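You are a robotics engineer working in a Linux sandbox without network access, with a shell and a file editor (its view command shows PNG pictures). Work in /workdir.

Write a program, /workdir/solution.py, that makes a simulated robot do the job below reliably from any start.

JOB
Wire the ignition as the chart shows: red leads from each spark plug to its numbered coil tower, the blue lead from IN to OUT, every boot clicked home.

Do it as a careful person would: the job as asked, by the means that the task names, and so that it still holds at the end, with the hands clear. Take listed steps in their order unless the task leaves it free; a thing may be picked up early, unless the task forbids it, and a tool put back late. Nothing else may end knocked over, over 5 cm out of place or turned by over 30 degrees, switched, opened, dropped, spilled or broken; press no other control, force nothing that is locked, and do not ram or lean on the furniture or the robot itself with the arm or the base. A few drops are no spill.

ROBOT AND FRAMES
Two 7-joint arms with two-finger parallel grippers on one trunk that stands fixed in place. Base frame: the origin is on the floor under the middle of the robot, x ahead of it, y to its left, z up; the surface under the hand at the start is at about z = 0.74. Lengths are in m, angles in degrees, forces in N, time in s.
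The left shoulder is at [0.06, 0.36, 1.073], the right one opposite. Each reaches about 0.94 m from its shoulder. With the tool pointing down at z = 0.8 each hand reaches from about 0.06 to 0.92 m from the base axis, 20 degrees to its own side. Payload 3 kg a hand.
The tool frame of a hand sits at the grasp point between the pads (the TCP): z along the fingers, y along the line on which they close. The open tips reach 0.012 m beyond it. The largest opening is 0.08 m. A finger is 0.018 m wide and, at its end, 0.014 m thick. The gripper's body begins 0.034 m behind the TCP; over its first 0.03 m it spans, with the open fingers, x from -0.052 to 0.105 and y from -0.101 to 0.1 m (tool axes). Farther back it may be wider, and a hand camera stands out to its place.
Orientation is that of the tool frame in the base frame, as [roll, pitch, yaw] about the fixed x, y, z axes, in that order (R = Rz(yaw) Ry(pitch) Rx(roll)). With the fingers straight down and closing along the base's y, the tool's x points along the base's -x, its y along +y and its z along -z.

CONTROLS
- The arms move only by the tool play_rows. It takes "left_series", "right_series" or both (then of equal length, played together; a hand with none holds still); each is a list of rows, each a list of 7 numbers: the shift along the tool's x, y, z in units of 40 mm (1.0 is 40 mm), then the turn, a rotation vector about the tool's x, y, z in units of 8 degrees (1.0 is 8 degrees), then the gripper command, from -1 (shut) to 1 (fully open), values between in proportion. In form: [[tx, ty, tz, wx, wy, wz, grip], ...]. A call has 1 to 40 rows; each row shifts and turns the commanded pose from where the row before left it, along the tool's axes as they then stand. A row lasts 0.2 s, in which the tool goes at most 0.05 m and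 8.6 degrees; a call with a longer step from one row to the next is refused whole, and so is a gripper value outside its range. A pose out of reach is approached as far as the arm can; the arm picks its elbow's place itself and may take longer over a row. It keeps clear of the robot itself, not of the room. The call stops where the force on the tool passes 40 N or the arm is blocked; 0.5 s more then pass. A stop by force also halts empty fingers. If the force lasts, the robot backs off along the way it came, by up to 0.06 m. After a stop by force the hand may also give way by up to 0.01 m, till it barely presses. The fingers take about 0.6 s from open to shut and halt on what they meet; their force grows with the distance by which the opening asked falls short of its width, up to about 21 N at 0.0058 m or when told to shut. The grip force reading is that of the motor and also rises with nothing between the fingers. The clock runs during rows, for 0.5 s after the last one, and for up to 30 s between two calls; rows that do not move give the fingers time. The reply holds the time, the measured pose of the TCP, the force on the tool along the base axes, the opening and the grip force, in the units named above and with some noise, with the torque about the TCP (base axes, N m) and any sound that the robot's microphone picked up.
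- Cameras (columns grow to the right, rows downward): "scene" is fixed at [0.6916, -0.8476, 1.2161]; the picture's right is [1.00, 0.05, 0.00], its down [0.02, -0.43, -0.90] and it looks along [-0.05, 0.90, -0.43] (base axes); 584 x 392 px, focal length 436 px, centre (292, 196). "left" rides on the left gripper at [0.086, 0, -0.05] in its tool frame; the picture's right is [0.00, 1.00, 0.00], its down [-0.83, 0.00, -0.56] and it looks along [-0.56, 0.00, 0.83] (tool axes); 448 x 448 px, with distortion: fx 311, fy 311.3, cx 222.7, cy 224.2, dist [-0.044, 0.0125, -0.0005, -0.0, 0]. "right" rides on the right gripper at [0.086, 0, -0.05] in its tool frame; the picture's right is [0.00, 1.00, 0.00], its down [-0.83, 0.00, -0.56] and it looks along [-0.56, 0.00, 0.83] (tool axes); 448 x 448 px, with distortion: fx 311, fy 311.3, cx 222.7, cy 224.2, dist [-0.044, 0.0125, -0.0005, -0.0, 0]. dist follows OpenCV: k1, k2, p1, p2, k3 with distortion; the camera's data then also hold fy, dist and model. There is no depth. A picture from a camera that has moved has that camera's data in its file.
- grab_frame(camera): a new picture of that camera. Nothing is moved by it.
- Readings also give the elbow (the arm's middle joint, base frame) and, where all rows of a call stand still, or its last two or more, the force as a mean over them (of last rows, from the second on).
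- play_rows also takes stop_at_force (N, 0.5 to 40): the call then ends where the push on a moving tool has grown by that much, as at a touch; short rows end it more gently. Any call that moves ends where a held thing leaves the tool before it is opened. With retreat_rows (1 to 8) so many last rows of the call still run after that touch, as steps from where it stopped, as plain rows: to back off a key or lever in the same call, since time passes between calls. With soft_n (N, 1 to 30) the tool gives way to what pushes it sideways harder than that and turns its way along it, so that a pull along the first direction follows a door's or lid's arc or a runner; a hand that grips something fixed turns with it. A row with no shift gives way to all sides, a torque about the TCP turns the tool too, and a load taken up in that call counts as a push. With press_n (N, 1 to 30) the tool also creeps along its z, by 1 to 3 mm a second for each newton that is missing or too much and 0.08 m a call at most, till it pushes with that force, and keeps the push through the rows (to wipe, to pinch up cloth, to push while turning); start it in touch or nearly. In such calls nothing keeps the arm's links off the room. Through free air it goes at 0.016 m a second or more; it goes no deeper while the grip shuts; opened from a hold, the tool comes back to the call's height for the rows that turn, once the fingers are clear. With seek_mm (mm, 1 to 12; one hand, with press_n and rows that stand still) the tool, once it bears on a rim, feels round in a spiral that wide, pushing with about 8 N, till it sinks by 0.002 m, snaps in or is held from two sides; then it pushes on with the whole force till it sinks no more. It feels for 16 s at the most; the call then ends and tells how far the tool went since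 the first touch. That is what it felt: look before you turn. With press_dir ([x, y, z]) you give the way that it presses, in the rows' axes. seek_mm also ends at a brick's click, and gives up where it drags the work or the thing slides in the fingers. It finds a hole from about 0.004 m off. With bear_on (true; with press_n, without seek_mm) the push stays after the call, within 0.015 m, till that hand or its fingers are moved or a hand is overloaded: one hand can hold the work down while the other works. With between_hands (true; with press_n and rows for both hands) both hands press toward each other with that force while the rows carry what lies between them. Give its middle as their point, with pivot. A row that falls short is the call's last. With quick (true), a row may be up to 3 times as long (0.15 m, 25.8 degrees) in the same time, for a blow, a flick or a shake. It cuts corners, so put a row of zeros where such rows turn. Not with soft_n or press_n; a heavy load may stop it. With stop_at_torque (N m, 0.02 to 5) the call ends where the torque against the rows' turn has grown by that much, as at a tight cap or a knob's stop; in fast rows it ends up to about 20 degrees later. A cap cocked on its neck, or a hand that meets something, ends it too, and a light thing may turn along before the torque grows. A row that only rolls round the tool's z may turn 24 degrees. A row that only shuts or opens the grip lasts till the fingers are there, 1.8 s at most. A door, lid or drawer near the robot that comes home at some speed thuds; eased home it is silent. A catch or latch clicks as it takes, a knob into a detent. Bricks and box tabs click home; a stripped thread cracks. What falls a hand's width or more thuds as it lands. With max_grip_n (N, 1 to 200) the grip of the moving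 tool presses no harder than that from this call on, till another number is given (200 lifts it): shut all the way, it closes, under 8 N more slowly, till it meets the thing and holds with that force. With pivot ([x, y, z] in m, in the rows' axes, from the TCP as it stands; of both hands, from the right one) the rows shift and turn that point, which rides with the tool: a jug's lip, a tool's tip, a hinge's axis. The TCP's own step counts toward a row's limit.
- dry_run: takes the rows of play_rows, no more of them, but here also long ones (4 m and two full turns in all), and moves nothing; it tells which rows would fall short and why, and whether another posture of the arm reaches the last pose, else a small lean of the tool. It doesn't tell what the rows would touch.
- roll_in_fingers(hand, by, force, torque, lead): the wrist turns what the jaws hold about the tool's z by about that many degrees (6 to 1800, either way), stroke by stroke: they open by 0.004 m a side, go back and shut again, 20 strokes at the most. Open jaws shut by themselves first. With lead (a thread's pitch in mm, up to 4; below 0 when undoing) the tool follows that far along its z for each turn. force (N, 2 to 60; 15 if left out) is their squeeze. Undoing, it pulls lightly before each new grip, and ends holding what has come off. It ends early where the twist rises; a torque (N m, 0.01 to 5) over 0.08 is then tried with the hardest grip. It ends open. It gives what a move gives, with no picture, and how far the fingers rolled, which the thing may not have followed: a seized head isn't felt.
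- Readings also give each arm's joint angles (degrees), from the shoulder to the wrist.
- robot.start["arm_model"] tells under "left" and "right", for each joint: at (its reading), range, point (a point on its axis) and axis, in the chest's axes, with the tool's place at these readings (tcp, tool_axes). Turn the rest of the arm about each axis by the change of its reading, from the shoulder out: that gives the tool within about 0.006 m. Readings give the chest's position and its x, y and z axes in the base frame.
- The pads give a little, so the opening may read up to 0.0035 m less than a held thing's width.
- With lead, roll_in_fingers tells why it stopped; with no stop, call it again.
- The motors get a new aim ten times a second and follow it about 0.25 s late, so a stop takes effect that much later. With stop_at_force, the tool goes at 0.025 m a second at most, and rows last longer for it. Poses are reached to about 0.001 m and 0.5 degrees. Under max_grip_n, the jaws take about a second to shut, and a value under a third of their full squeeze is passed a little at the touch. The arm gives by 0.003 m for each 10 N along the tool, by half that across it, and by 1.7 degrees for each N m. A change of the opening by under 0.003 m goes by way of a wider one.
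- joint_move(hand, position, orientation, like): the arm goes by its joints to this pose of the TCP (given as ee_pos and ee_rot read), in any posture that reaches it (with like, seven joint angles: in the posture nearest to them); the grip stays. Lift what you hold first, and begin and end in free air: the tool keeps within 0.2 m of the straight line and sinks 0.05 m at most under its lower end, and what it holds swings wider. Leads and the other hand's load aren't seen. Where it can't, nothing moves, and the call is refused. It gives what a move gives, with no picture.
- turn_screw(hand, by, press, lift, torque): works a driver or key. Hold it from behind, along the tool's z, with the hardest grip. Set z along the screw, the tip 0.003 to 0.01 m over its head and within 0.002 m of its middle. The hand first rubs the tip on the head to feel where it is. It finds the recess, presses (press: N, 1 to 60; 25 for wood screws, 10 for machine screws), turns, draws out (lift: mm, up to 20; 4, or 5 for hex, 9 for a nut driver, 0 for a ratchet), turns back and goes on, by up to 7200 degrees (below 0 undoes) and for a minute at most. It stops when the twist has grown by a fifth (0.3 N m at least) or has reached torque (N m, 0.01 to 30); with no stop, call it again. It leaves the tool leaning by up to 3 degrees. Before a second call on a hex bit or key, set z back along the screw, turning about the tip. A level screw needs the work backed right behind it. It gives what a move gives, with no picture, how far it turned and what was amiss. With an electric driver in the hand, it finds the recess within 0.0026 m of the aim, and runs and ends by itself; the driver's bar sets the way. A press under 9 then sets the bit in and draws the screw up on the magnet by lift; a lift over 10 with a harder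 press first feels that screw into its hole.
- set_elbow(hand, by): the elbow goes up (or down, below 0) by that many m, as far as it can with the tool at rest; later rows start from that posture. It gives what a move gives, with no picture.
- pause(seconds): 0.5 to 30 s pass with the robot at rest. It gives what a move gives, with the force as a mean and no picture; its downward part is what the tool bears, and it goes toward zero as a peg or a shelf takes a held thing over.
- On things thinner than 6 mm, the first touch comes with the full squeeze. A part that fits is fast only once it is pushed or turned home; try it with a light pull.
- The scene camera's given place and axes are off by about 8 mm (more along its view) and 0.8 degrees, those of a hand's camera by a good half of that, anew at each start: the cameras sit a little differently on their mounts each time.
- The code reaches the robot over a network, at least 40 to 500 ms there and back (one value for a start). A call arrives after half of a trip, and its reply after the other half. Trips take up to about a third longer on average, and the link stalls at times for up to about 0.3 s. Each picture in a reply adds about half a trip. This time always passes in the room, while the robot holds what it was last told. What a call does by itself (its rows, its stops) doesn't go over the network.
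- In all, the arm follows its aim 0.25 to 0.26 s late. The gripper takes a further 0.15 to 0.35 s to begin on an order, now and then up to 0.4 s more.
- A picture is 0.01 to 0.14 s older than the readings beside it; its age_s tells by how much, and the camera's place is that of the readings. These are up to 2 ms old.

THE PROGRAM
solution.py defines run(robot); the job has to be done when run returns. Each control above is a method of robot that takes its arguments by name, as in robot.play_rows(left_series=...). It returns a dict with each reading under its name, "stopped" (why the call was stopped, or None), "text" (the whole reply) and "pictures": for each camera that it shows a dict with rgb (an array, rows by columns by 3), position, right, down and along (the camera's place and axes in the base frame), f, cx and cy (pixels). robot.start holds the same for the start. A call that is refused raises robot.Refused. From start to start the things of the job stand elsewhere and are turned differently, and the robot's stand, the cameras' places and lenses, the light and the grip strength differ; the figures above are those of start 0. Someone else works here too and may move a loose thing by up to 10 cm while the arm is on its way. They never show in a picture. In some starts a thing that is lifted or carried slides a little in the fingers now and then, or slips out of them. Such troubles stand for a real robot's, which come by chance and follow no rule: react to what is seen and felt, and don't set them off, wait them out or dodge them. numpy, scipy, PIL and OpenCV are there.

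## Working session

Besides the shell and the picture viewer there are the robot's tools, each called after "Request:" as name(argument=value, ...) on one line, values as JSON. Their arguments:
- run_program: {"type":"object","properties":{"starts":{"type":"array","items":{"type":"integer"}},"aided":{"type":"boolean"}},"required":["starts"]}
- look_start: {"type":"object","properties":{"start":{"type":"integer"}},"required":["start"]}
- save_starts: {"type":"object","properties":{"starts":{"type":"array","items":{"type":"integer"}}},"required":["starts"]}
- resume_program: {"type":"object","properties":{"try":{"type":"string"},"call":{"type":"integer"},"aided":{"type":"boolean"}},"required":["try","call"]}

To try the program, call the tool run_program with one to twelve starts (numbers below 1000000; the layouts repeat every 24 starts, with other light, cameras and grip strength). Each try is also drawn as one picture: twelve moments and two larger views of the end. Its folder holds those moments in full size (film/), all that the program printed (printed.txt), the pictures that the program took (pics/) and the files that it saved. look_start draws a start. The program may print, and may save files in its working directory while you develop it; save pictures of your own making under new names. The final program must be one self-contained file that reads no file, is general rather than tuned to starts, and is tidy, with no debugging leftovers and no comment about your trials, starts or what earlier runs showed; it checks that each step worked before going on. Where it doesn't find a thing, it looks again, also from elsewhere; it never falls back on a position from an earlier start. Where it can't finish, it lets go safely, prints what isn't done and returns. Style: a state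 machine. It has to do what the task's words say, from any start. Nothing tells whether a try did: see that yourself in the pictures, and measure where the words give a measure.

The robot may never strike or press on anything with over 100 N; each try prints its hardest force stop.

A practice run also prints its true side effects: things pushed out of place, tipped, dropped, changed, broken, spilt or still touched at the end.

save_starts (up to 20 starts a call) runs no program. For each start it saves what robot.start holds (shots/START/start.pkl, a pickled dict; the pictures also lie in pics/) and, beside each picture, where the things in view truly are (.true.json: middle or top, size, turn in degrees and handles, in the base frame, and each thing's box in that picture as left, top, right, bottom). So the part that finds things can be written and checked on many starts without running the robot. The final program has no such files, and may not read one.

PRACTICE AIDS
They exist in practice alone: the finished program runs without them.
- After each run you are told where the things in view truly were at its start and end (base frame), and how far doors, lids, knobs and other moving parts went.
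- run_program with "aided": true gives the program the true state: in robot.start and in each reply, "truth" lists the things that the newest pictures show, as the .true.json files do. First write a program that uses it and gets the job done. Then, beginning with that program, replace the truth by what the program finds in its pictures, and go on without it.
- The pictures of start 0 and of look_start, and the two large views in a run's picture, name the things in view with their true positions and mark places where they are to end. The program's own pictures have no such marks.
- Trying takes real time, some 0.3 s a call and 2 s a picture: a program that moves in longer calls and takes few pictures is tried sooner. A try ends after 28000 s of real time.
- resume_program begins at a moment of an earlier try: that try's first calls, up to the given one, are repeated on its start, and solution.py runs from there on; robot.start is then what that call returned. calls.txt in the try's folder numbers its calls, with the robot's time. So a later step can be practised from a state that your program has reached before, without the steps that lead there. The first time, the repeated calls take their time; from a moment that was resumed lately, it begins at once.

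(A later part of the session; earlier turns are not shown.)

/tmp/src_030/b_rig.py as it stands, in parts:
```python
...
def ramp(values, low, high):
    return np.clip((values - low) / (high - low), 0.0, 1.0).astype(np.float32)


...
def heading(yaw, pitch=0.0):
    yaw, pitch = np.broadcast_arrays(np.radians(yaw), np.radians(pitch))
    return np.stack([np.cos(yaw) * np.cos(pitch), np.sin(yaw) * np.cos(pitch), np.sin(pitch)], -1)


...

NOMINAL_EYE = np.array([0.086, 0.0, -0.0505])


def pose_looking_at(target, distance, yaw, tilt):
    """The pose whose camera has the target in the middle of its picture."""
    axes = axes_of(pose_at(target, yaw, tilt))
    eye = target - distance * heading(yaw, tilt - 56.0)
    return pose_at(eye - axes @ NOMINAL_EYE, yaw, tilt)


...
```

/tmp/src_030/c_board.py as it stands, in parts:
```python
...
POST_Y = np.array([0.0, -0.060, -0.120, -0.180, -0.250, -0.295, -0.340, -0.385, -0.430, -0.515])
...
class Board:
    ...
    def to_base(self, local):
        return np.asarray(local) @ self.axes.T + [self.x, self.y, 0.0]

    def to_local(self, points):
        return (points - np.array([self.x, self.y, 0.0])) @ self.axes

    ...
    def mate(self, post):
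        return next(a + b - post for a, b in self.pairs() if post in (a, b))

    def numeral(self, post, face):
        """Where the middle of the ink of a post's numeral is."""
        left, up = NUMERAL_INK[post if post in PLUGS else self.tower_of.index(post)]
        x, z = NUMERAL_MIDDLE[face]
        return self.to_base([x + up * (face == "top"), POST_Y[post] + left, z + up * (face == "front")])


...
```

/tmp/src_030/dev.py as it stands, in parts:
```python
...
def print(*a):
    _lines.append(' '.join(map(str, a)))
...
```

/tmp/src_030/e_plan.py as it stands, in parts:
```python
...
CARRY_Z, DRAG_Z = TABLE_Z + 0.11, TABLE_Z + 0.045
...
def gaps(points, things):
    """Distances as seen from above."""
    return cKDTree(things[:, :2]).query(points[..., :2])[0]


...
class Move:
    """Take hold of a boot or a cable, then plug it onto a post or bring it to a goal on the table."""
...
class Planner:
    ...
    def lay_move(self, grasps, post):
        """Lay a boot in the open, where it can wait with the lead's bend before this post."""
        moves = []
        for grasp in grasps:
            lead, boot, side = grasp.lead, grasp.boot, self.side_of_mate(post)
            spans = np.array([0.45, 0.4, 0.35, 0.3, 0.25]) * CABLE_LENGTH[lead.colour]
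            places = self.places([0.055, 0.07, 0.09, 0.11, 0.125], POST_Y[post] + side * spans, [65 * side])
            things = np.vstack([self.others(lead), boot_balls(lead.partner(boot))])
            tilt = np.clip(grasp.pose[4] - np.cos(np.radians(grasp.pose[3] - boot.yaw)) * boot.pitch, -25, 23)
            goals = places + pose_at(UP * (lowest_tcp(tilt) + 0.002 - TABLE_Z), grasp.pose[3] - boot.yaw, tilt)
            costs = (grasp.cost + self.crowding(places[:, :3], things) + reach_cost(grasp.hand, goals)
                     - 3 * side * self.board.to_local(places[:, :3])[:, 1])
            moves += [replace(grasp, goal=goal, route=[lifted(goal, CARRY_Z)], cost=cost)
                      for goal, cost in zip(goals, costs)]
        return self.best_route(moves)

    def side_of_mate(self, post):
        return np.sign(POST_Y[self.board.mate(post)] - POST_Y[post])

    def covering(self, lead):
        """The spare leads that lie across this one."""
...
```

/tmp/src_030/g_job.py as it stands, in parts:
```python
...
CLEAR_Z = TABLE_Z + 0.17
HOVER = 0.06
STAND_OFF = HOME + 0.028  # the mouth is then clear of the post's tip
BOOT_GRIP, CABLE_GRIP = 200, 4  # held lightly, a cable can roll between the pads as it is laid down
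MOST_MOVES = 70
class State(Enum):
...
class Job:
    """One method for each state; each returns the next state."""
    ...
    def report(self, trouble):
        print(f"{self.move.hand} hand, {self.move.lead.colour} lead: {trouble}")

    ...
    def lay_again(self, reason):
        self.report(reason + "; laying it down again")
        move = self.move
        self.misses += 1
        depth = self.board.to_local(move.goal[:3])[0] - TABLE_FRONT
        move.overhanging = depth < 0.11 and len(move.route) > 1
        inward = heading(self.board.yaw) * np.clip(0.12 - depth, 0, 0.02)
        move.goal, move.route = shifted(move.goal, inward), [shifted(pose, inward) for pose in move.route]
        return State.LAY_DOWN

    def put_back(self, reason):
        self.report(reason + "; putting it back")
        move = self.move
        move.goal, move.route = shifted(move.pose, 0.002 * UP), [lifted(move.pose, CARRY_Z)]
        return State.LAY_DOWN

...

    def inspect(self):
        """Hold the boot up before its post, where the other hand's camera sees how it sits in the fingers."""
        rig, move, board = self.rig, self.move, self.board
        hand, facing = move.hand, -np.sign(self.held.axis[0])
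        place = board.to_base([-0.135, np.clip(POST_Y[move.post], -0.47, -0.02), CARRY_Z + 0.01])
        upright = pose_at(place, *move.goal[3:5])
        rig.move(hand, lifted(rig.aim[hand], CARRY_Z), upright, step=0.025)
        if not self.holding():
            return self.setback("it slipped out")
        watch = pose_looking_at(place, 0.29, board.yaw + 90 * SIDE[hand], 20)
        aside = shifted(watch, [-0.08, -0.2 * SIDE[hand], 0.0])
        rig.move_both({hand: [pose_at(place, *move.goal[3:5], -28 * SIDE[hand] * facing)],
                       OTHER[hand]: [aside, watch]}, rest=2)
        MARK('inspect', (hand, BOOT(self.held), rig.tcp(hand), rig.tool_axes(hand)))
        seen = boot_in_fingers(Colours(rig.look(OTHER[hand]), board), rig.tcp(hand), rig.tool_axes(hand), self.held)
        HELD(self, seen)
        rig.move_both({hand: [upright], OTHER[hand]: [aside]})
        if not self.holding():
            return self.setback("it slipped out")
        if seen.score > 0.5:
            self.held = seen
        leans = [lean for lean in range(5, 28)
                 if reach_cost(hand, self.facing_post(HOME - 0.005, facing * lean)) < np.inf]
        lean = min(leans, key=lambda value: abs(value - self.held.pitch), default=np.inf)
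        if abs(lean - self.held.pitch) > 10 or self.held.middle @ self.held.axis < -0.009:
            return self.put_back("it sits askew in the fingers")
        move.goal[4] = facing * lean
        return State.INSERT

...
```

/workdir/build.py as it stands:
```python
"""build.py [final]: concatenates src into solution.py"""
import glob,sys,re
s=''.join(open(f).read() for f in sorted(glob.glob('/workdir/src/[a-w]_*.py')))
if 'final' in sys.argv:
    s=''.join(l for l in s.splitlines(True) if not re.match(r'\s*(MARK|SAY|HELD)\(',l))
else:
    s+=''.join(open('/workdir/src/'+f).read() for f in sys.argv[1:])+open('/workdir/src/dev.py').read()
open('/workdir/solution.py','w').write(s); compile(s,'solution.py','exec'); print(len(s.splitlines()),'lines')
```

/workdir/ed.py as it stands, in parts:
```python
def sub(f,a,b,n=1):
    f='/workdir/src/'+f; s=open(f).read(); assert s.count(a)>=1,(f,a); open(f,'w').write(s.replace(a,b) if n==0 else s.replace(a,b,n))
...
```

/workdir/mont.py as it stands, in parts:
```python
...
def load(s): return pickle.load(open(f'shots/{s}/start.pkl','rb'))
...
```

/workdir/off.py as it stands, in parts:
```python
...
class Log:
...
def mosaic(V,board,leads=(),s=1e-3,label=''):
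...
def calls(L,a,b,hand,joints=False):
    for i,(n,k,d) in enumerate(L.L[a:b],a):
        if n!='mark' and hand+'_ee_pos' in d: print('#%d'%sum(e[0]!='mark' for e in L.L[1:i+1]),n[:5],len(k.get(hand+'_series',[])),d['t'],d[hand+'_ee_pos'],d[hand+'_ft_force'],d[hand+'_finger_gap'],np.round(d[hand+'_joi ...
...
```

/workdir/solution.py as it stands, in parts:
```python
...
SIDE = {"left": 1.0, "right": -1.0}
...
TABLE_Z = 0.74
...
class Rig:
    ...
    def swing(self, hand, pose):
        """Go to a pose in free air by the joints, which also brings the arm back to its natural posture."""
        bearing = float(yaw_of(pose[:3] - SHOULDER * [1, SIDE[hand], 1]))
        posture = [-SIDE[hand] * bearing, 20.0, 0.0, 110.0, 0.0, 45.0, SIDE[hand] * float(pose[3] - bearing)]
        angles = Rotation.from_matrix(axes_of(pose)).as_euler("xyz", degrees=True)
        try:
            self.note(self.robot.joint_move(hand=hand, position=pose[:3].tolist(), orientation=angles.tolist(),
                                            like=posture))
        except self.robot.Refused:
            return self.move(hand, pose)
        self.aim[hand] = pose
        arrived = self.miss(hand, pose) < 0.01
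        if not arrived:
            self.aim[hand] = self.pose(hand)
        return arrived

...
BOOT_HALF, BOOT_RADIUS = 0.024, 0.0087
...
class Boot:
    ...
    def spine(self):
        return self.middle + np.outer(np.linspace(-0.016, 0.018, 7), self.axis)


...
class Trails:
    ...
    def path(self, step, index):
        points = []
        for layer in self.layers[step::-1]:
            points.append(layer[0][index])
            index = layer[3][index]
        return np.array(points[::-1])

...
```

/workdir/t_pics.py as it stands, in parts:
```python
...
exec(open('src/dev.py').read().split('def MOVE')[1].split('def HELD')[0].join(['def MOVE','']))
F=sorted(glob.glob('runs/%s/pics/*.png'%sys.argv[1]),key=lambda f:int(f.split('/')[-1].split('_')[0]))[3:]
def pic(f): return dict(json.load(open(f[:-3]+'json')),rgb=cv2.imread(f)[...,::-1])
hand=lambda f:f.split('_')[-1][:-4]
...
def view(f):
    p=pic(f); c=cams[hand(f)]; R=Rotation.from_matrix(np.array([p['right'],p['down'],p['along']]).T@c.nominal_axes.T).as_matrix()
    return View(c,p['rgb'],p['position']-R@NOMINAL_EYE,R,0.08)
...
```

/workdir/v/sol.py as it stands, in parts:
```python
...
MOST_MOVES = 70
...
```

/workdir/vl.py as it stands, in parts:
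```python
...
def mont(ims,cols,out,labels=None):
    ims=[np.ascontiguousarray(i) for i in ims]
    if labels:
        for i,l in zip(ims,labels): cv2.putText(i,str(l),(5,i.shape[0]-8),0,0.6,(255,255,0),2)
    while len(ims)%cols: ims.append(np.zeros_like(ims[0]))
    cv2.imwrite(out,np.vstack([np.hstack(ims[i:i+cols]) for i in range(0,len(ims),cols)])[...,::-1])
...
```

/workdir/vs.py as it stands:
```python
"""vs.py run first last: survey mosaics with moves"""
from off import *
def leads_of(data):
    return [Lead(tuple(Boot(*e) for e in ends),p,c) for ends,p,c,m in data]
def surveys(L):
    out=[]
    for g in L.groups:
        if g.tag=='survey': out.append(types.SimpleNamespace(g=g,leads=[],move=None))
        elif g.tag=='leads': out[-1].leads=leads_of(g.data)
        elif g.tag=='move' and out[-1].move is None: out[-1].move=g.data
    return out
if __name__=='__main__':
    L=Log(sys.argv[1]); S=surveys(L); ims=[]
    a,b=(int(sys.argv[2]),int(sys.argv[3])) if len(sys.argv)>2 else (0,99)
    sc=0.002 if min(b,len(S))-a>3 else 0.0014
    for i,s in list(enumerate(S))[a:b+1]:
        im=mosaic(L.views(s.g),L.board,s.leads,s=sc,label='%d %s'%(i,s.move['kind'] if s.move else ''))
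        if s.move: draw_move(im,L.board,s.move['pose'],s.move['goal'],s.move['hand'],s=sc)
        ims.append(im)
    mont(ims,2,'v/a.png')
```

Request:
run_program(starts=[2401,2402,2407,2409,2411,2412,2414,2418,2421,2422])

```text
start 2401: the program ran to its end; ended at 1309 s after 564 calls; force stops 0; side effects: none; picture: runs/030_start2401/film.png
truly, at the start (base frame, m): red lead middle [0.722, 0.138, 0.744]; black lead boot middle [0.665, 0.249, 0.749], turned 10.0 degrees; black lead boot middle [0.736, 0.262, 0.749], turned 11.0 degrees; red lead middle [0.733, -0.191, 0.744]; black lead boot middle [0.685, -0.076, 0.749], turned 6.0 degrees; black lead boot middle [0.756, -0.069, 0.749], turned 6.0 degrees; red lead middle [0.609, -0.185, 0.744]; black lead boot middle [0.578, -0.306, 0.749], turned -178.0 degrees; black lead boot middle [0.65, -0.303, 0.749], turned -178.0 degrees; red lead middle [0.769, 0.286, 0.744]; black lead boot middle [0.712, 0.183, 0.749], turned 160.0 degrees; black lead boot middle [0.78, 0.159, 0.749], turned 160.0 degrees; blue lead middle [0.759, -0.423, 0.744]; blue lead boot middle [0.703, -0.34, 0.749], turned 13.0 degrees; blue lead boot middle [0.773, -0.323, 0.749], turned 13.0 degrees
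truly, at the end (base frame, m): red lead middle [0.694, 0.005, 0.777]; black lead boot middle [0.788, 0.146, 0.795], turned -90.0 degrees; black lead boot middle [0.788, -0.134, 0.795], turned -90.0 degrees; red lead middle [0.691, -0.047, 0.774]; black lead boot middle [0.788, 0.086, 0.795], turned -90.0 degrees; black lead boot middle [0.788, -0.179, 0.795], turned -90.0 degrees; red lead middle [0.686, 0.081, 0.778]; black lead boot middle [0.788, -0.044, 0.795], turned -90.0 degrees; black lead boot middle [0.788, 0.206, 0.795], turned -90.0 degrees; red lead middle [0.672, -0.043, 0.78]; black lead boot middle [0.788, -0.089, 0.795], turned -90.0 degrees; black lead boot middle [0.788, 0.026, 0.795], turned -90.0 degrees; blue lead middle [0.696, -0.265, 0.78]; blue lead boot middle [0.788, -0.224, 0.795], turned -90.0 degrees; blue lead boot middle [0.788, -0.309, 0.795], turned -90.0 degrees
All five leads are wired and clicked home.

start 2402: the program ran to its end; ended at 1186 s after 522 calls; force stops 0; side effects: none; picture: runs/030_start2402/film.png
truly, at the start (base frame, m): red lead middle [0.619, 0.25, 0.744]; black lead boot middle [0.574, 0.366, 0.749], turned 5.0 degrees; black lead boot middle [0.645, 0.372, 0.749], turned 5.0 degrees; red lead middle [0.735, -0.06, 0.744]; black lead boot middle [0.656, 0.036, 0.749], turned 23.0 degrees; black lead boot middle [0.722, 0.064, 0.749], turned 23.0 degrees; red lead middle [0.644, -0.258, 0.744]; black lead boot middle [0.572, -0.36, 0.749], turned 162.0 degrees; black lead boot middle [0.641, -0.383, 0.749], turned 162.0 degrees; red lead middle [0.68, 0.327, 0.749]; black lead boot middle [0.621, 0.215, 0.749], turned 171.0 degrees; black lead boot middle [0.693, 0.205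, 0.749], turned 171.0 degrees; blue lead middle [0.737, -0.296, 0.744]; blue lead boot middle [0.709, -0.199, 0.749], turned -5.0 degrees; blue lead boot middle [0.781, -0.205, 0.749], turned -5.0 degrees
truly, at the end (base frame, m): red lead middle [0.687, 0.13, 0.777]; black lead boot middle [0.788, 0.256, 0.795], turned -90.0 degrees; black lead boot middle [0.788, 0.006, 0.795], turned -90.0 degrees; red lead middle [0.691, 0.003, 0.776]; black lead boot middle [0.788, 0.136, 0.795], turned -90.0 degrees; black lead boot middle [0.788, -0.129, 0.795], turned -90.0 degrees; red lead middle [0.671, 0.02, 0.782]; black lead boot middle [0.788, -0.039, 0.795], turned -90.0 degrees; black lead boot middle [0.788, 0.076, 0.795], turned -90.0 degrees; red lead middle [0.694, 0.057, 0.778]; black lead boot middle [0.788, -0.084, 0.795], turned -90.0 degrees; black lead boot middle [0.788, 0.196, 0.795], turned -90.0 degrees; blue lead middle [0.696, -0.215, 0.78]; blue lead boot middle [0.788, -0.174, 0.795], turned -90.0 degrees; blue lead boot middle [0.788, -0.259, 0.795], turned -90.0 degrees
All five leads are wired and clicked home.

start 2407: the program ran to its end; ended at 1243 s after 557 calls; force stops 0; side effects: none; picture: runs/030_start2407/film.png
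truly, at the start (base frame, m): red lead middle [0.637, 0.215, 0.753]; black lead boot middle [0.662, 0.332, 0.749], turned -23.0 degrees; black lead boot middle [0.728, 0.304, 0.749], turned -24.0 degrees; red lead middle [0.68, -0.14, 0.749]; black lead boot middle [0.659, -0.021, 0.749], turned -9.0 degrees; black lead boot middle [0.73, -0.032, 0.749], turned -8.0 degrees; red lead middle [0.592, -0.174, 0.744]; black lead boot middle [0.58, -0.298, 0.749], turned -169.0 degrees; black lead boot middle [0.651, -0.284, 0.749], turned -169.0 degrees; red lead middle [0.654, 0.341, 0.744]; black lead boot middle [0.628, 0.219, 0.749], turned -175.0 degrees; black lead boot middle [0.699, 0.225, 0.749], turned -175.0 degrees; blue lead middle [0.762, -0.315, 0.744]; blue lead boot middle [0.709, -0.23, 0.749], turned 11.0 degrees; blue lead boot middle [0.779, -0.216, 0.749], turned 11.0 degrees
truly, at the end (base frame, m): red lead middle [0.695, 0.061, 0.78]; black lead boot middle [0.788, 0.196, 0.795], turned -90.0 degrees; black lead boot middle [0.788, -0.084, 0.795], turned -90.0 degrees; red lead middle [0.673, 0.017, 0.792]; black lead boot middle [0.788, 0.076, 0.795], turned -90.0 degrees; black lead boot middle [0.788, -0.039, 0.795], turned -90.0 degrees; red lead middle [0.691, 0.003, 0.774]; black lead boot middle [0.788, -0.129, 0.795], turned -90.0 degrees; black lead boot middle [0.788, 0.136, 0.795], turned -90.0 degrees; red lead middle [0.686, 0.13, 0.777]; black lead boot middle [0.788, 0.006, 0.795], turned -90.0 degrees; black lead boot middle [0.788, 0.256, 0.795], turned -90.0 degrees; blue lead middle [0.696, -0.215, 0.78]; blue lead boot middle [0.788, -0.174, 0.795], turned -90.0 degrees; blue lead boot middle [0.788, -0.259, 0.795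], turned -90.0 degrees
All five leads are wired and clicked home.

start 2409: the program ran to its end; ended at 1476 s after 589 calls; force stops 0; side effects: none; picture: runs/030_start2409/film.png
truly, at the start (base frame, m): red lead middle [0.634, 0.258, 0.744]; black lead boot middle [0.579, 0.368, 0.749], turned 10.0 degrees; black lead boot middle [0.649, 0.384, 0.749], turned 9.0 degrees; red lead middle [0.675, 0.004, 0.744]; black lead boot middle [0.657, 0.127, 0.749], turned -8.0 degrees; black lead boot middle [0.728, 0.117, 0.749], turned -8.0 degrees; red lead middle [0.705, -0.325, 0.746]; black lead boot middle [0.631, -0.424, 0.749], turned 161.0 degrees; black lead boot middle [0.699, -0.45, 0.749], turned 160.0 degrees; red lead middle [0.768, 0.364, 0.744]; black lead boot middle [0.712, 0.256, 0.749], turned 170.0 degrees; black lead boot middle [0.77, 0.24, 0.749], turned 165.0 degrees; blue lead middle [0.733, -0.213, 0.744]; blue lead boot middle [0.68, -0.128, 0.749], turned 11.0 degrees; blue lead boot middle [0.751, -0.114, 0.749], turned 11.0 degrees
truly, at the end (base frame, m): red lead middle [0.694, 0.055, 0.777]; black lead boot middle [0.788, 0.196, 0.795], turned -90.0 degrees; black lead boot middle [0.788, -0.084, 0.795], turned -90.0 degrees; red lead middle [0.691, 0.003, 0.774]; black lead boot middle [0.788, 0.136, 0.795], turned -90.0 degrees; black lead boot middle [0.788, -0.129, 0.795], turned -90.0 degrees; red lead middle [0.671, 0.02, 0.779]; black lead boot middle [0.788, -0.039, 0.795], turned -90.0 degrees; black lead boot middle [0.788, 0.076, 0.795], turned -90.0 degrees; red lead middle [0.686, 0.131, 0.777]; black lead boot middle [0.788, 0.006, 0.795], turned -90.0 degrees; black lead boot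 middle [0.788, 0.256, 0.795], turned -90.0 degrees; blue lead middle [0.696, -0.215, 0.78]; blue lead boot middle [0.788, -0.174, 0.795], turned -90.0 degrees; blue lead boot middle [0.788, -0.259, 0.795], turned -90.0 degrees
All five leads are wired and clicked home.

start 2411: the program ran to its end; ended at 1205 s after 496 calls; force stops 0; side effects: none; picture: runs/030_start2411/film.png
truly, at the start (base frame, m): red lead middle [0.654, 0.151, 0.744]; black lead boot middle [0.573, 0.247, 0.749], turned 23.0 degrees; black lead boot middle [0.639, 0.275, 0.749], turned 23.0 degrees; red lead middle [0.592, -0.092, 0.744]; black lead boot middle [0.561, 0.028, 0.749], turned -2.0 degrees; black lead boot middle [0.633, 0.025, 0.749], turned -2.0 degrees; red lead middle [0.649, -0.33, 0.744]; black lead boot middle [0.603, -0.446, 0.749], turned 175.0 degrees; black lead boot middle [0.675, -0.452, 0.749], turned 175.0 degrees; red lead middle [0.743, 0.192, 0.744]; black lead boot middle [0.726, 0.071, 0.749], turned -171.0 degrees; black lead boot middle [0.786, 0.076, 0.749], turned -176.0 degrees; blue lead middle [0.751, -0.355, 0.744]; blue lead boot middle [0.705, -0.266, 0.749], turned 6.0 degrees; blue lead boot middle [0.777, -0.258, 0.749], turned 6.0 degrees
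truly, at the end (base frame, m): red lead middle [0.671, -0.03, 0.78]; black lead boot middle [0.788, 0.026, 0.795], turned -90.0 degrees; black lead boot middle [0.788, -0.089, 0.795], turned -90.0 degrees; red lead middle [0.691, -0.047, 0.775]; black lead boot middle [0.788, 0.086, 0.795], turned -90.0 degrees; black lead boot middle [0.788, -0.179, 0.795], turned -90.0 degrees; red lead middle [0.686, 0.08, 0.777]; black lead boot middle [0.788, -0.044, 0.795], turned -90.0 degrees; black lead boot middle [0.788, 0.206, 0.795], turned -90.0 degrees; red lead middle [0.693, 0.005, 0.778]; black lead boot middle [0.788, -0.134, 0.795], turned -90.0 degrees; black lead boot middle [0.788, 0.146, 0.795], turned -90.0 degrees; blue lead middle [0.696, -0.265, 0.78]; blue lead boot middle [0.788, -0.224, 0.795], turned -90.0 degrees; blue lead boot middle [0.788, -0.309, 0.795], turned -90.0 degrees
All five leads are wired and clicked home.

start 2412: the program ran to its end; ended at 1314 s after 600 calls; force stops 0; side effects: none; picture: runs/030_start2412/film.png
truly, at the start (base frame, m): red lead middle [0.663, 0.101, 0.744]; black lead boot middle [0.569, 0.183, 0.749], turned 32.0 degrees; black lead boot middle [0.63, 0.221, 0.749], turned 32.0 degrees; red lead middle [0.679, -0.112, 0.744]; black lead boot middle [0.591, -0.029, 0.749], turned 29.0 degrees; black lead boot middle [0.641, 0.008, 0.749], turned 34.0 degrees; red lead middle [0.635, -0.223, 0.746]; black lead boot middle [0.569, -0.328, 0.749], turned 166.0 degrees; black lead boot middle [0.638, -0.348, 0.749], turned 164.0 degrees; red lead middle [0.779, 0.314, 0.744]; black lead boot middle [0.692, 0.225, 0.749], turned 153.0 degrees; black lead boot middle [0.756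, 0.191, 0.749], turned 153.0 degrees; blue lead middle [0.776, -0.39, 0.744]; blue lead boot middle [0.693, -0.333, 0.749], turned 34.0 degrees; blue lead boot middle [0.753, -0.292, 0.749], turned 34.0 degrees
truly, at the end (base frame, m): red lead middle [0.694, 0.005, 0.778]; black lead boot middle [0.788, 0.146, 0.795], turned -90.0 degrees; black lead boot middle [0.788, -0.134, 0.795], turned -90.0 degrees; red lead middle [0.671, -0.03, 0.78]; black lead boot middle [0.788, 0.026, 0.795], turned -90.0 degrees; black lead boot middle [0.788, -0.089, 0.795], turned -90.0 degrees; red lead middle [0.691, -0.045, 0.773]; black lead boot middle [0.788, -0.179, 0.795], turned -90.0 degrees; black lead boot middle [0.788, 0.086, 0.795], turned -90.0 degrees; red lead middle [0.686, 0.08, 0.778]; black lead boot middle [0.788, -0.044, 0.795], turned -90.0 degrees; black lead boot middle [0.788, 0.206, 0.795], turned -90.0 degrees; blue lead middle [0.696, -0.265, 0.78]; blue lead boot middle [0.788, -0.224, 0.795], turned -90.0 degrees; blue lead boot middle [0.788, -0.309, 0.795], turned -90.0 degrees
right hand, red lead: it sits askew in the fingers; putting it back
All five leads are wired and clicked home.

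start 2414: the program ran to its end; ended at 1341 s after 583 calls; force stops 0; side effects: none; picture: runs/030_start2414/film.png
truly, at the start (base frame, m): red lead middle [0.616, 0.173, 0.744]; black lead boot middle [0.579, 0.292, 0.749], turned 0.0 degrees; black lead boot middle [0.651, 0.292, 0.749], turned 0.0 degrees; red lead middle [0.737, -0.133, 0.744]; black lead boot middle [0.695, -0.015, 0.749], turned 3.0 degrees; black lead boot middle [0.767, -0.012, 0.749], turned 3.0 degrees; red lead middle [0.616, -0.237, 0.744]; black lead boot middle [0.579, -0.356, 0.749], turned 179.0 degrees; black lead boot middle [0.651, -0.356, 0.749], turned 179.0 degrees; red lead middle [0.718, 0.179, 0.744]; black lead boot middle [0.708, 0.055, 0.749], turned -168.0 degrees; black lead boot middle [0.778, 0.07, 0.749], turned -168.0 degrees; blue lead middle [0.649, -0.325, 0.75]; blue lead boot middle [0.605, -0.234, 0.749], turned 3.0 degrees; blue lead boot middle [0.677, -0.23, 0.749], turned 3.0 degrees
truly, at the end (base frame, m): red lead middle [0.691, -0.047, 0.774]; black lead boot middle [0.788, 0.086, 0.795], turned -90.0 degrees; black lead boot middle [0.788, -0.179, 0.795], turned -90.0 degrees; red lead middle [0.687, 0.08, 0.777]; black lead boot middle [0.788, 0.206, 0.795], turned -90.0 degrees; black lead boot middle [0.788, -0.044, 0.795], turned -90.0 degrees; red lead middle [0.671, -0.03, 0.779]; black lead boot middle [0.788, -0.089, 0.795], turned -90.0 degrees; black lead boot middle [0.788, 0.026, 0.795], turned -90.0 degrees; red lead middle [0.694, 0.005, 0.777]; black lead boot middle [0.788, -0.134, 0.795], turned -90.0 degrees; black lead boot middle [0.788, 0.146, 0.795], turned -90.0 degrees; blue lead middle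 [0.695, -0.268, 0.785]; blue lead boot middle [0.788, -0.224, 0.795], turned -90.0 degrees; blue lead boot middle [0.788, -0.309, 0.795], turned -90.0 degrees
left hand, red lead: it slipped out; looking again
All five leads are wired and clicked home.

start 2418: the program ran to its end; ended at 1462 s after 555 calls; force stops 0; side effects: none; picture: runs/030_start2418/film.png
truly, at the start (base frame, m): red lead middle [0.597, 0.237, 0.744]; black lead boot middle [0.557, 0.355, 0.749], turned 2.0 degrees; black lead boot middle [0.629, 0.358, 0.749], turned 2.0 degrees; red lead middle [0.712, -0.052, 0.744]; black lead boot middle [0.646, 0.054, 0.749], turned 15.0 degrees; black lead boot middle [0.716, 0.072, 0.749], turned 15.0 degrees; red lead middle [0.63, -0.214, 0.744]; black lead boot middle [0.59, -0.328, 0.749], turned 173.0 degrees; black lead boot middle [0.662, -0.337, 0.749], turned 173.0 degrees; red lead middle [0.685, 0.311, 0.744]; black lead boot middle [0.685, 0.182, 0.749], turned -155.0 degrees; black lead boot middle [0.75, 0.212, 0.749], turned -155.0 degrees; blue lead middle [0.696, -0.31, 0.745]; blue lead boot middle [0.683, -0.203, 0.749], turned -31.0 degrees; blue lead boot middle [0.744, -0.241, 0.749], turned -31.0 degrees
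truly, at the end (base frame, m): red lead middle [0.694, 0.055, 0.776]; black lead boot middle [0.788, 0.196, 0.795], turned -90.0 degrees; black lead boot middle [0.788, -0.084, 0.795], turned -90.0 degrees; red lead middle [0.691, 0.003, 0.774]; black lead boot middle [0.788, 0.136, 0.795], turned -90.0 degrees; black lead boot middle [0.788, -0.129, 0.795], turned -90.0 degrees; red lead middle [0.671, 0.012, 0.779]; black lead boot middle [0.788, -0.039, 0.795], turned -90.0 degrees; black lead boot middle [0.788, 0.076, 0.795], turned -90.0 degrees; red lead middle [0.687, 0.136, 0.776]; black lead boot middle [0.788, 0.006, 0.795], turned -90.0 degrees; black lead boot middle [0.788, 0.256, 0.795], turned -90.0 degrees; blue lead middle [0.705, -0.243, 0.779]; blue lead boot middle [0.788, -0.174, 0.795], turned -90.0 degrees; blue lead boot middle [0.788, -0.259, 0.795], turned -90.0 degrees
right hand, red lead: it slipped out; looking again
All five leads are wired and clicked home.

start 2421: the program ran to its end; ended at 1896 s after 842 calls; force stops 0; side effects: none; picture: runs/030_start2421/film.png
truly, at the start (base frame, m): red lead middle [0.578, 0.208, 0.744]; black lead boot middle [0.571, 0.332, 0.749], turned -13.0 degrees; black lead boot middle [0.641, 0.316, 0.749], turned -13.0 degrees; red lead middle [0.661, -0.06, 0.745]; black lead boot middle [0.638, 0.027, 0.749], turned 29.0 degrees; black lead boot middle [0.701, 0.061, 0.749], turned 28.0 degrees; red lead middle [0.606, -0.215, 0.744]; black lead boot middle [0.588, -0.339, 0.749], turned -171.0 degrees; black lead boot middle [0.659, -0.328, 0.749], turned -172.0 degrees; red lead middle [0.719, 0.253, 0.744]; black lead boot middle [0.713, 0.128, 0.749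], turned -166.0 degrees; black lead boot middle [0.783, 0.146, 0.749], turned -166.0 degrees; blue lead middle [0.737, -0.22, 0.744]; blue lead boot middle [0.675, -0.141, 0.749], turned 17.0 degrees; blue lead boot middle [0.744, -0.12, 0.749], turned 17.0 degrees
truly, at the end (base frame, m): red lead middle [0.671, 0.02, 0.779]; black lead boot middle [0.788, 0.076, 0.795], turned -90.0 degrees; black lead boot middle [0.788, -0.039, 0.795], turned -90.0 degrees; red lead middle [0.698, 0.015, 0.771]; black lead boot middle [0.788, 0.136, 0.795], turned -90.0 degrees; black lead boot middle [0.788, -0.129, 0.795], turned -90.0 degrees; red lead middle [0.689, 0.131, 0.77]; black lead boot middle [0.788, 0.006, 0.795], turned -90.0 degrees; black lead boot middle [0.788, 0.256, 0.795], turned -90.0 degrees; red lead middle [0.696, 0.055, 0.779]; black lead boot middle [0.788, -0.084, 0.795], turned -90.0 degrees; black lead boot middle [0.788, 0.196, 0.795], turned -90.0 degrees; blue lead middle [0.696, -0.215, 0.78]; blue lead boot middle [0.788, -0.174, 0.795], turned -90.0 degrees; blue lead boot middle [0.788, -0.259, 0.795], turned -90.0 degrees
All five leads are wired and clicked home.

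start 2422: the program ran to its end; ended at 2903 s after 1318 calls; force stops 0; side effects: none; picture: runs/030_start2422/film.png
truly, at the start (base frame, m): red lead middle [0.556, 0.201, 0.744]; black lead boot middle [0.586, 0.322, 0.749], turned -31.0 degrees; black lead boot middle [0.648, 0.286, 0.749], turned -31.0 degrees; red lead middle [0.666, -0.03, 0.744]; black lead boot middle [0.657, 0.094, 0.749], turned -13.0 degrees; black lead boot middle [0.727, 0.079, 0.749], turned -13.0 degrees; red lead middle [0.68, -0.292, 0.744]; black lead boot middle [0.62, -0.404, 0.749], turned 168.0 degrees; black lead boot middle [0.692, -0.413, 0.749], turned 166.0 degrees; red lead middle [0.784, 0.317, 0.744]; black lead boot middle [0.704, 0.224, 0.749], turned 154.0 degrees; black lead boot middle [0.768, 0.192, 0.749], turned 154.0 degrees; blue lead middle [0.723, -0.355, 0.744]; blue lead boot middle [0.691, -0.265, 0.749], turned -6.0 degrees; blue lead boot middle [0.772, -0.272, 0.749], turned -11.0 degrees
truly, at the end (base frame, m): red lead middle [0.694, 0.055, 0.777]; black lead boot middle [0.788, 0.196, 0.795], turned -90.0 degrees; black lead boot middle [0.788, -0.084, 0.795], turned -90.0 degrees; red lead middle [0.691, 0.003, 0.774]; black lead boot middle [0.788, 0.136, 0.795], turned -90.0 degrees; black lead boot middle [0.788, -0.129, 0.795], turned -90.0 degrees; red lead middle [0.687, 0.13, 0.777]; black lead boot middle [0.788, 0.006, 0.795], turned -90.0 degrees; black lead boot middle [0.788, 0.256, 0.795], turned -90.0 degrees; red lead middle [0.671, 0.016, 0.779]; black lead boot middle [0.788, -0.039, 0.795], turned -90.0 degrees; black lead boot middle [0.788, 0.076, 0.795], turned -90.0 degrees; blue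 lead middle [0.702, -0.219, 0.783]; blue lead boot middle [0.788, -0.174, 0.795], turned -90.0 degrees; blue lead boot middle [0.788, -0.259, 0.795], turned -90.0 degrees
left hand, red lead: it sits askew in the fingers; putting it back
left hand, red lead: it sits askew in the fingers; putting it back
left hand, red lead: it sits askew in the fingers; putting it back
left hand, red lead: it sits askew in the fingers; putting it back
left hand, red lead: it sits askew in the fingers; putting it back
left hand, red lead: it sits askew in the fingers; putting it back
left hand, red lead: it sits askew in the fingers; putting it back
left hand, red lead: it sits askew in the fingers; putting it back
left hand, red lead: it sits askew in the fingers; putting it back
left hand, red lead: it sits askew in the fingers; putting it back
left hand, red lead: it sits askew in the fingers; putting it back
left hand, red lead: it sits askew in the fingers; putting it back
left hand, red lead: it sits askew in the fingers; putting it back
left hand, red lead: it sits askew in the fingers; putting it back
left hand, red lead: it sits askew in the fingers; putting it back
left hand, red lead: it sits askew in the fingers; putting it back
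left hand, red lead: it sits askew in the fingers; putting it back
left hand, red lead: it sits askew in the fingers; putting it back
left hand, red lead: it sits askew in the fingers; putting it back
left hand, red lead: it sits askew in the fingers; putting it back
left hand, red lead: it sits askew in the fingers; putting it back
left hand, red lead: it sits askew in the fingers; putting it back
All five leads are wired and clicked home.
```

```bash
cd /workdir && cp solution.py /tmp/solution_030.py && cat > t_insp.py <<'E'
"""t_insp.py RUN: find the in-hand inspection pictures in pics/"""
from vs import *
import json
F=sorted(glob.glob('runs/%s/pics/*.png'%sys.argv[1]),key=lambda f:int(f.split('/')[-1].split('_')[0]))[3:]
ims=[]
for f in F:
    p=json.load(open(f[:-3]+'json')); a=np.array(p['along'])
    if abs(a[0])<0.05 and abs(a[1])>0.75:
        n=f.split('/')[-1][:-4]; print(n,np.round(p['position'],2)[1],end='; ')
        im=cv2.resize(cv2.imread(f)[144:304,124:324],None,fx=1.1,fy=1.1); cv2.putText(im,n,(3,14),0,0.5,(0,255,255),1); ims.append(im[...,::-1])
mont(ims,6,'v/a.png')
E
python t_insp.py 030_start2422
```

```text
123_left 0.11; 161_right -0.1; 228_left 0.15; 258_right -0.04; 391_left 0.24; 424_right 0.0; 455_right 0.0; 485_right 0.0; 527_right 0.0; 557_right 0.0; 589_right 0.0; 631_right 0.0; 661_right 0.0; 691_right 0.0; 733_right 0.0; 764_right 0.0; 793_right 0.0; 835_right 0.0; 865_right 0.0; 895_right 0.0; 937_right 0.0; 966_right 0.0; 997_right 0.01; 1039_right 0.0; 1068_right 0.0; 1098_right 0.0; 1139_right 0.0; 1169_right 0.0; 1232_right -0.16; 1264_left 0.19; 1327_left 0.06; 1361_left 0.02; 
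```

View /workdir/v/a.png

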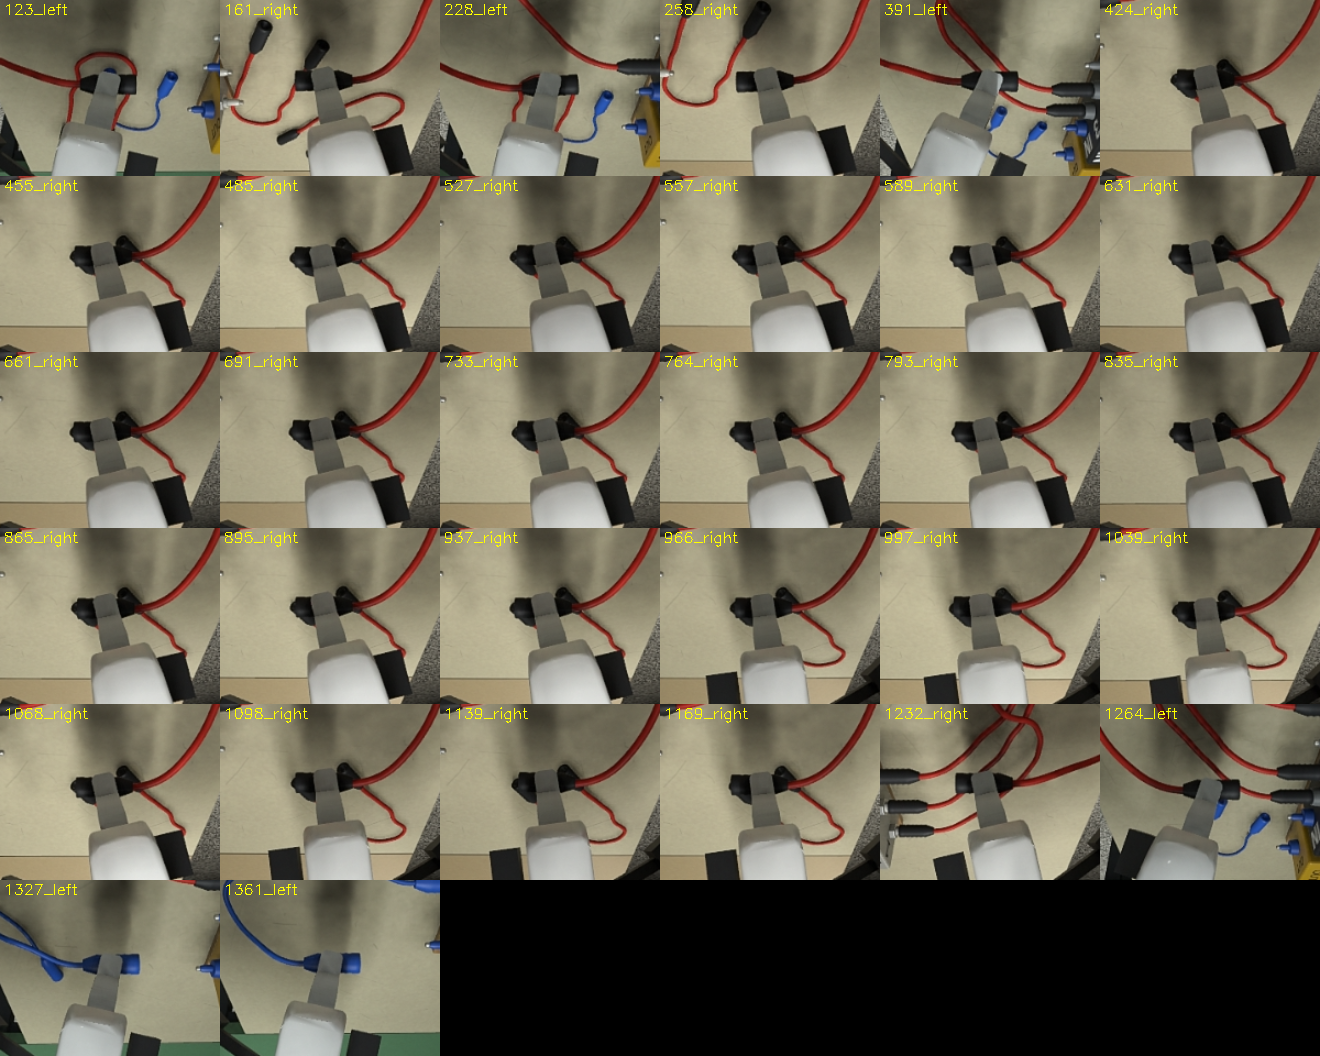

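```bash
cd /workdir && python - <<'E'
from ed import *
sub('e_plan.py','''    def side_of_mate(self, post):
        return np.sign(POST_Y[self.board.mate(post)] - POST_Y[post])

''','')
sub('e_plan.py','self.side_of_mate(','self.board.side_of_mate(',0)
sub('c_board.py','''    def numeral(self''','''    def side_of_mate(self, post):
        return np.sign(POST_Y[self.mate(post)] - POST_Y[post])

    def numeral(self''')
sub('b_rig.py','''NOMINAL_EYE = np.array([0.086, 0.0, -0.0505])
''','''NOMINAL_EYE = np.array([0.086, 0.0, -0.0505])
CAMERA_DIP = 56.0  # how far below level it looks when the fingers point down
''')
sub('b_rig.py','tilt - 56.0','tilt - CAMERA_DIP')
sub('g_job.py','HOVER = 0.06\n','HOVER = 0.06\nSHOWING_Z, WATCH_TILT = CARRY_Z + 0.01, 20  # for showing a held boot to the other hand\'s camera\n')
sub('g_job.py','''    def inspect(self):
''','''    def showing_places(self):
        """Places to hold a boot up before its post; first those where no other boot will be seen behind it."""
        move, board = self.move, self.board
        asides = np.array([0.0, 0.04, 0.08])
        sides = np.clip(POST_Y[move.post], -0.47, -0.02) + board.side_of_mate(move.post) * asides
        places = board.to_base([[-0.135, max(y, -0.47), SHOWING_Z] for y in sides])
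        sight = heading(board.yaw + 90 * SIDE[move.hand], WATCH_TILT - CAMERA_DIP)
        behind = places + sight * (TABLE_Z + BOOT_RADIUS - SHOWING_Z) / sight[2]
        alike = [end.spine() for lead in self.leads for end in lead.loose
                 if end is not move.boot and end.colour == move.boot.colour]
        return places[np.argsort(asides + ramp(gaps(behind, np.vstack([np.zeros(3), *alike])), 0.05, 0.02))]

    def inspect(self):
''')
sub('g_job.py','place = board.to_base([-0.135, np.clip(POST_Y[move.post], -0.47, -0.02), CARRY_Z + 0.01])','place = self.showing_places()[self.misses]')
sub('g_job.py','board.yaw + 90 * SIDE[hand], 20)','board.yaw + 90 * SIDE[hand], WATCH_TILT)')
sub('g_job.py','return self.put_back("it sits askew in the fingers")','return self.inspect_again("it sits askew in the fingers", 2)')
sub('g_job.py','''        self.misses += 1
        return State.INSPECT if self.misses < 3 else self.put_back("it doesn't find the post")
''','''        return self.inspect_again("it doesn't find the post", 3)
''')
sub('g_job.py','''    def put_back(self, reason):
        self.report(''','''    def inspect_again(self, reason, most):
        """Look at the held boot in another place; after so many misses, put it back on the table."""
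        self.misses += 1
        if self.misses < most:
            return State.INSPECT
        self.report(''')
E
grep -n put_back src/*.py; python build.py final; awk 'length>120{print FILENAME": "FNR": "length}' solution.py
cat > t_show.py <<'E'
from vs import *
import re,os
rows=[]
for run in sorted(glob.glob('runs/02[459]_*')):
    if not os.path.exists(run+'/log.pkl'): continue
    L=Log('./'+run); S=surveys(L); txt=open(run+'/say.txt').read().split('\nS')[1:]
    for i,s in enumerate(S):
        m=re.search(r'inspect (\S+) .*',txt[i]) if i<len(txt) else None
        if not (s.move and m): continue
        job=Job.__new__(Job); job.board=L.board; job.leads=s.leads
        boot=min((e for l in s.leads for e in l.loose),key=lambda e:np.linalg.norm(e.middle-s.move['pose'][:3]))
        post=int(s.move['kind'][-1]); job.move=Move(s.move['hand'],None,0,0,None,boot,post)
        dy=L.board.to_local(job.showing_places()[0])[1]-np.clip(POST_Y[post],-.47,-.02)
        rows.append((round(abs(dy),2),float(m.group(1))))
        if abs(dy)>0.01: print(run[5:],i,post,round(dy,2),m.group(0)[8:])
a=np.array(rows); print(len(a),np.percentile(a[a[:,0]==0,1],[0,5,50]))
E
python t_show.py
```

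```text
1633 lines
024_start10 3 7 0.04 0.76 seen-held [ 0.5 -1.7] 0 | true-seen [-0.4 -0.2  0.4] -0
024_start21 3 7 0.04 0.86 seen-held [-0.2  0.3] -1 | true-seen [-0.3 -0.3 -0.5] 0
025_start12 4 2 -0.08 0.92 seen-held [-0.4 -0.8] -1 | true-seen [0.1 0.3 0.2] -1
025_start16 3 7 0.08 0.81 seen-held [ 0.5 -0.3] 0 | true-seen [-0.3  0.1  0.7] -0
025_start16 6 6 0.04 0.87 seen-held [-1.  -0.8] 2 | true-seen [0.3 0.  0. ] 1
025_start20 2 2 -0.08 0.92 seen-held [-0.5 -1.5] 0 | true-seen [0.1 0.2 0.6] 0
025_start9 2 2 -0.08 0.81 seen-held [-0.1 -0.1] 0 | true-seen [ 0.3  0.2 -0.6] -1
029_start240 6 1 -0.04 0.86 seen-held [ 0.7 -1.5] 0
029_start245 2 2 -0.08 0.90 seen-held [-0.  -0.5] 0
029_start246 14 8 -0.04 0.82 seen-held [-0.5  0. ] 0
029_start250 3 7 0.04 0.83 seen-held [0.8 0.5] 1
029_start253 7 1 -0.04 0.89 seen-held [ 0.5 -0.7] 0
293 [0.65 0.76 0.87]
```

```bash
cd /workdir && python - <<'E'
import glob
F=sorted(int(f.split('/')[-1].split('_')[0]) for f in glob.glob('runs/030_start2422/pics/*.png'))[3:]
C=[l.split() for l in open('runs/030_start2422/calls.txt') if 'grab' in l]
k=F.index(424); print(len(F),len(C),F[k-3:k+1],C[k-3:k+1])
E
cat > src/x_show.py <<'E'

def run(robot):
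    job = Job(robot); state = State.FIND_BOARD; job.moves_made = MOST_MOVES - 1
    real = job.showing_places
    def worst_first():
        p = real(); print('places', np.round(job.board.to_local(p)[:, 1], 3))
        return np.array([p[np.argmax(p[:, 1])], p[0], p[1]])
    job.showing_places = worst_first
    while state is not State.DONE:
        if state is State.PLAN and not job.move: job.clicked = set(job.filled)
        state = getattr(job, state.name.lower())()
E
python build.py x_show.py
```

```text
490 490 [414, 415, 419, 424] [['369', '819.6', 's', 'grab_frame'], ['370', '819.9', 's', 'grab_frame'], ['374', '838.4', 's', 'grab_frame'], ['379', '854.3', 's', 'grab_frame']]
1728 lines
```

Request:
resume_program(try="030_start2422", call=370, aided=true)

```text
start 2422: the program ran to its end; ended at 946 s after 67 calls; force stops 0; side effects: none; picture: runs/031_start2422/film.png
truly, at the start (base frame, m): red lead middle [0.556, 0.201, 0.744]; black lead boot middle [0.586, 0.322, 0.749], turned -31.0 degrees; black lead boot middle [0.648, 0.286, 0.749], turned -31.0 degrees; red lead middle [0.666, -0.03, 0.744]; black lead boot middle [0.657, 0.094, 0.749], turned -13.0 degrees; black lead boot middle [0.727, 0.079, 0.749], turned -13.0 degrees; red lead middle [0.68, -0.292, 0.744]; black lead boot middle [0.62, -0.404, 0.749], turned 168.0 degrees; black lead boot middle [0.692, -0.413, 0.749], turned 166.0 degrees; red lead middle [0.784, 0.317, 0.744]; black lead boot middle [0.704, 0.224, 0.749], turned 154.0 degrees; black lead boot middle [0.768, 0.192, 0.749], turned 154.0 degrees; blue lead middle [0.723, -0.355, 0.744]; blue lead boot middle [0.691, -0.265, 0.749], turned -6.0 degrees; blue lead boot middle [0.772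, -0.272, 0.749], turned -11.0 degrees
truly, at the end (base frame, m): red lead middle [0.694, 0.055, 0.779]; black lead boot middle [0.788, 0.196, 0.795], turned -90.0 degrees; black lead boot middle [0.788, -0.084, 0.795], turned -90.0 degrees; red lead middle [0.691, 0.003, 0.776]; black lead boot middle [0.788, 0.136, 0.795], turned -90.0 degrees; black lead boot middle [0.788, -0.129, 0.795], turned -90.0 degrees; red lead middle [0.686, 0.131, 0.779]; black lead boot middle [0.788, 0.006, 0.795], turned -90.0 degrees; black lead boot middle [0.788, 0.256, 0.795], turned -90.0 degrees; red lead middle [0.625, 0.476, 0.744]; black lead boot middle [0.658, 0.361, 0.749], turned -147.0 degrees; black lead boot middle [0.721, 0.39, 0.749], turned -150.0 degrees; blue lead middle [0.714, -0.332, 0.744]; blue lead boot middle [0.705, -0.226, 0.749], turned -14.0 degrees; blue lead boot middle [0.772, -0.271, 0.749], turned -19.0 degrees
END filled [0, 1, 2, 4, 6, 7] clicked [0, 1, 2, 4, 6, 7] moves 30 real 103 cpu 26
```

```bash
cd /workdir && cut -c1-170 runs/031_start2422/say.txt
```

```text
  heard []
S0 t=861 #32 r[P1,P6]c10 r[P2,P7]c11 r[P4,0.96]c11 r[0.95,0.94]c16 b[1.06,0.99]c11
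> left red PLUG0 (0.562 0.171 0.755 y-87 t-13) op36 c0.6 -> (0.796 0.255 0.795 y-180 t-13)
  hover [ 0.5 -1.5  0. ] -1 True 0.85
  down [-0.7  0.3  0.4  0.  -0.1  0.1] [0.4 0.9 0.1]
  gap 0.0166 34.2 [-0.3  0.8  0. ]
places [-0.1  -0.02 -0.06]
  inspect 0.78 seen-held [ 7.3 -7.7] 32 | true-seen [-7.4  0.5  6.5] 28
places [-0.1  -0.02 -0.06]
  inspect 0.86 seen-held [-6.5  6.5] -32 | true-seen [-1.3 -0.1 -0.3] 0
  pre [-0.3 -0.4 -0.2  0.2  0.1  0. ]
  pre [-0.3 -0.4 -0.2  0.2  0.1  0. ]
  in 0.5 [-0.8  0.5  0. ] []
  push 24 -1.2 0.0168 [-0.1  0.8 -0.4] ['snap']
  heard ['snap']
S1 t=935 #66 r[P1,P6]c10 r[P0,P4]c10 r[P2,P7]c11 r[0.94,0.92]c16 b[0.98,0.97]c12
Not done: spark plug 4 to tower 4, IN to OUT
END filled [0, 1, 2, 4, 6, 7] clicked [0, 1, 2, 4, 6, 7] moves 30
```

```bash
cd /workdir; python t_insp.py 030_start2412; echo; python t_insp.py 030_start2421; echo; cat > t_pics2.py <<'E'
"""t_pics2.py RUN a b: survey mosaics from a run's pics/ only"""
exec(open('t_pics.py').read().split('t=time.time()')[0].split('"""')[2])
P=[json.load(open(f[:-3]+'json')) for f in F]
ims=[];i=10;n=0
while i+8<=len(F):
    if [hand(f) for f in F[i:i+8]]==['left','right']*4 and all(abs(p['along'][1])<0.05 and p['position'][2]>1.0 for p in P[i:i+8]):
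        if int(sys.argv[2])<=n<=int(sys.argv[3]): ims.append(mosaic([view(f) for f in F[i:i+8]],board,s=0.0036,label='%d'%n))
        i+=8;n+=1
    else: i+=1
print(n); mont(ims,4,'v/a.png')
E
python t_pics2.py 030_start2421 0 27
```

```text
158_right -0.15; 193_left 0.06; 259_left 0.1; 293_right -0.09; 359_left 0.19; 393_right -0.05; 457_right -0.21; 467_right -0.21; 499_left 0.14; 530_left 0.15; 594_left 0.01; 628_left -0.03; 
125_right -0.1; 159_left 0.11; 225_right -0.04; 257_left 0.15; 318_right 0.06; 323_left 0.24; 357_right 0.0; 614_right -0.04; 646_left 0.15; 738_right -0.16; 771_left 0.2; 833_left 0.06; 844_left 0.06; 877_left 0.02; 
True Board(x=np.float64(0.8251771806971048), y=np.float64(0.25577593207264915), yaw=np.float64(-0.29722737801745214), tower_of=(4, 6, 7, 5))
28
```

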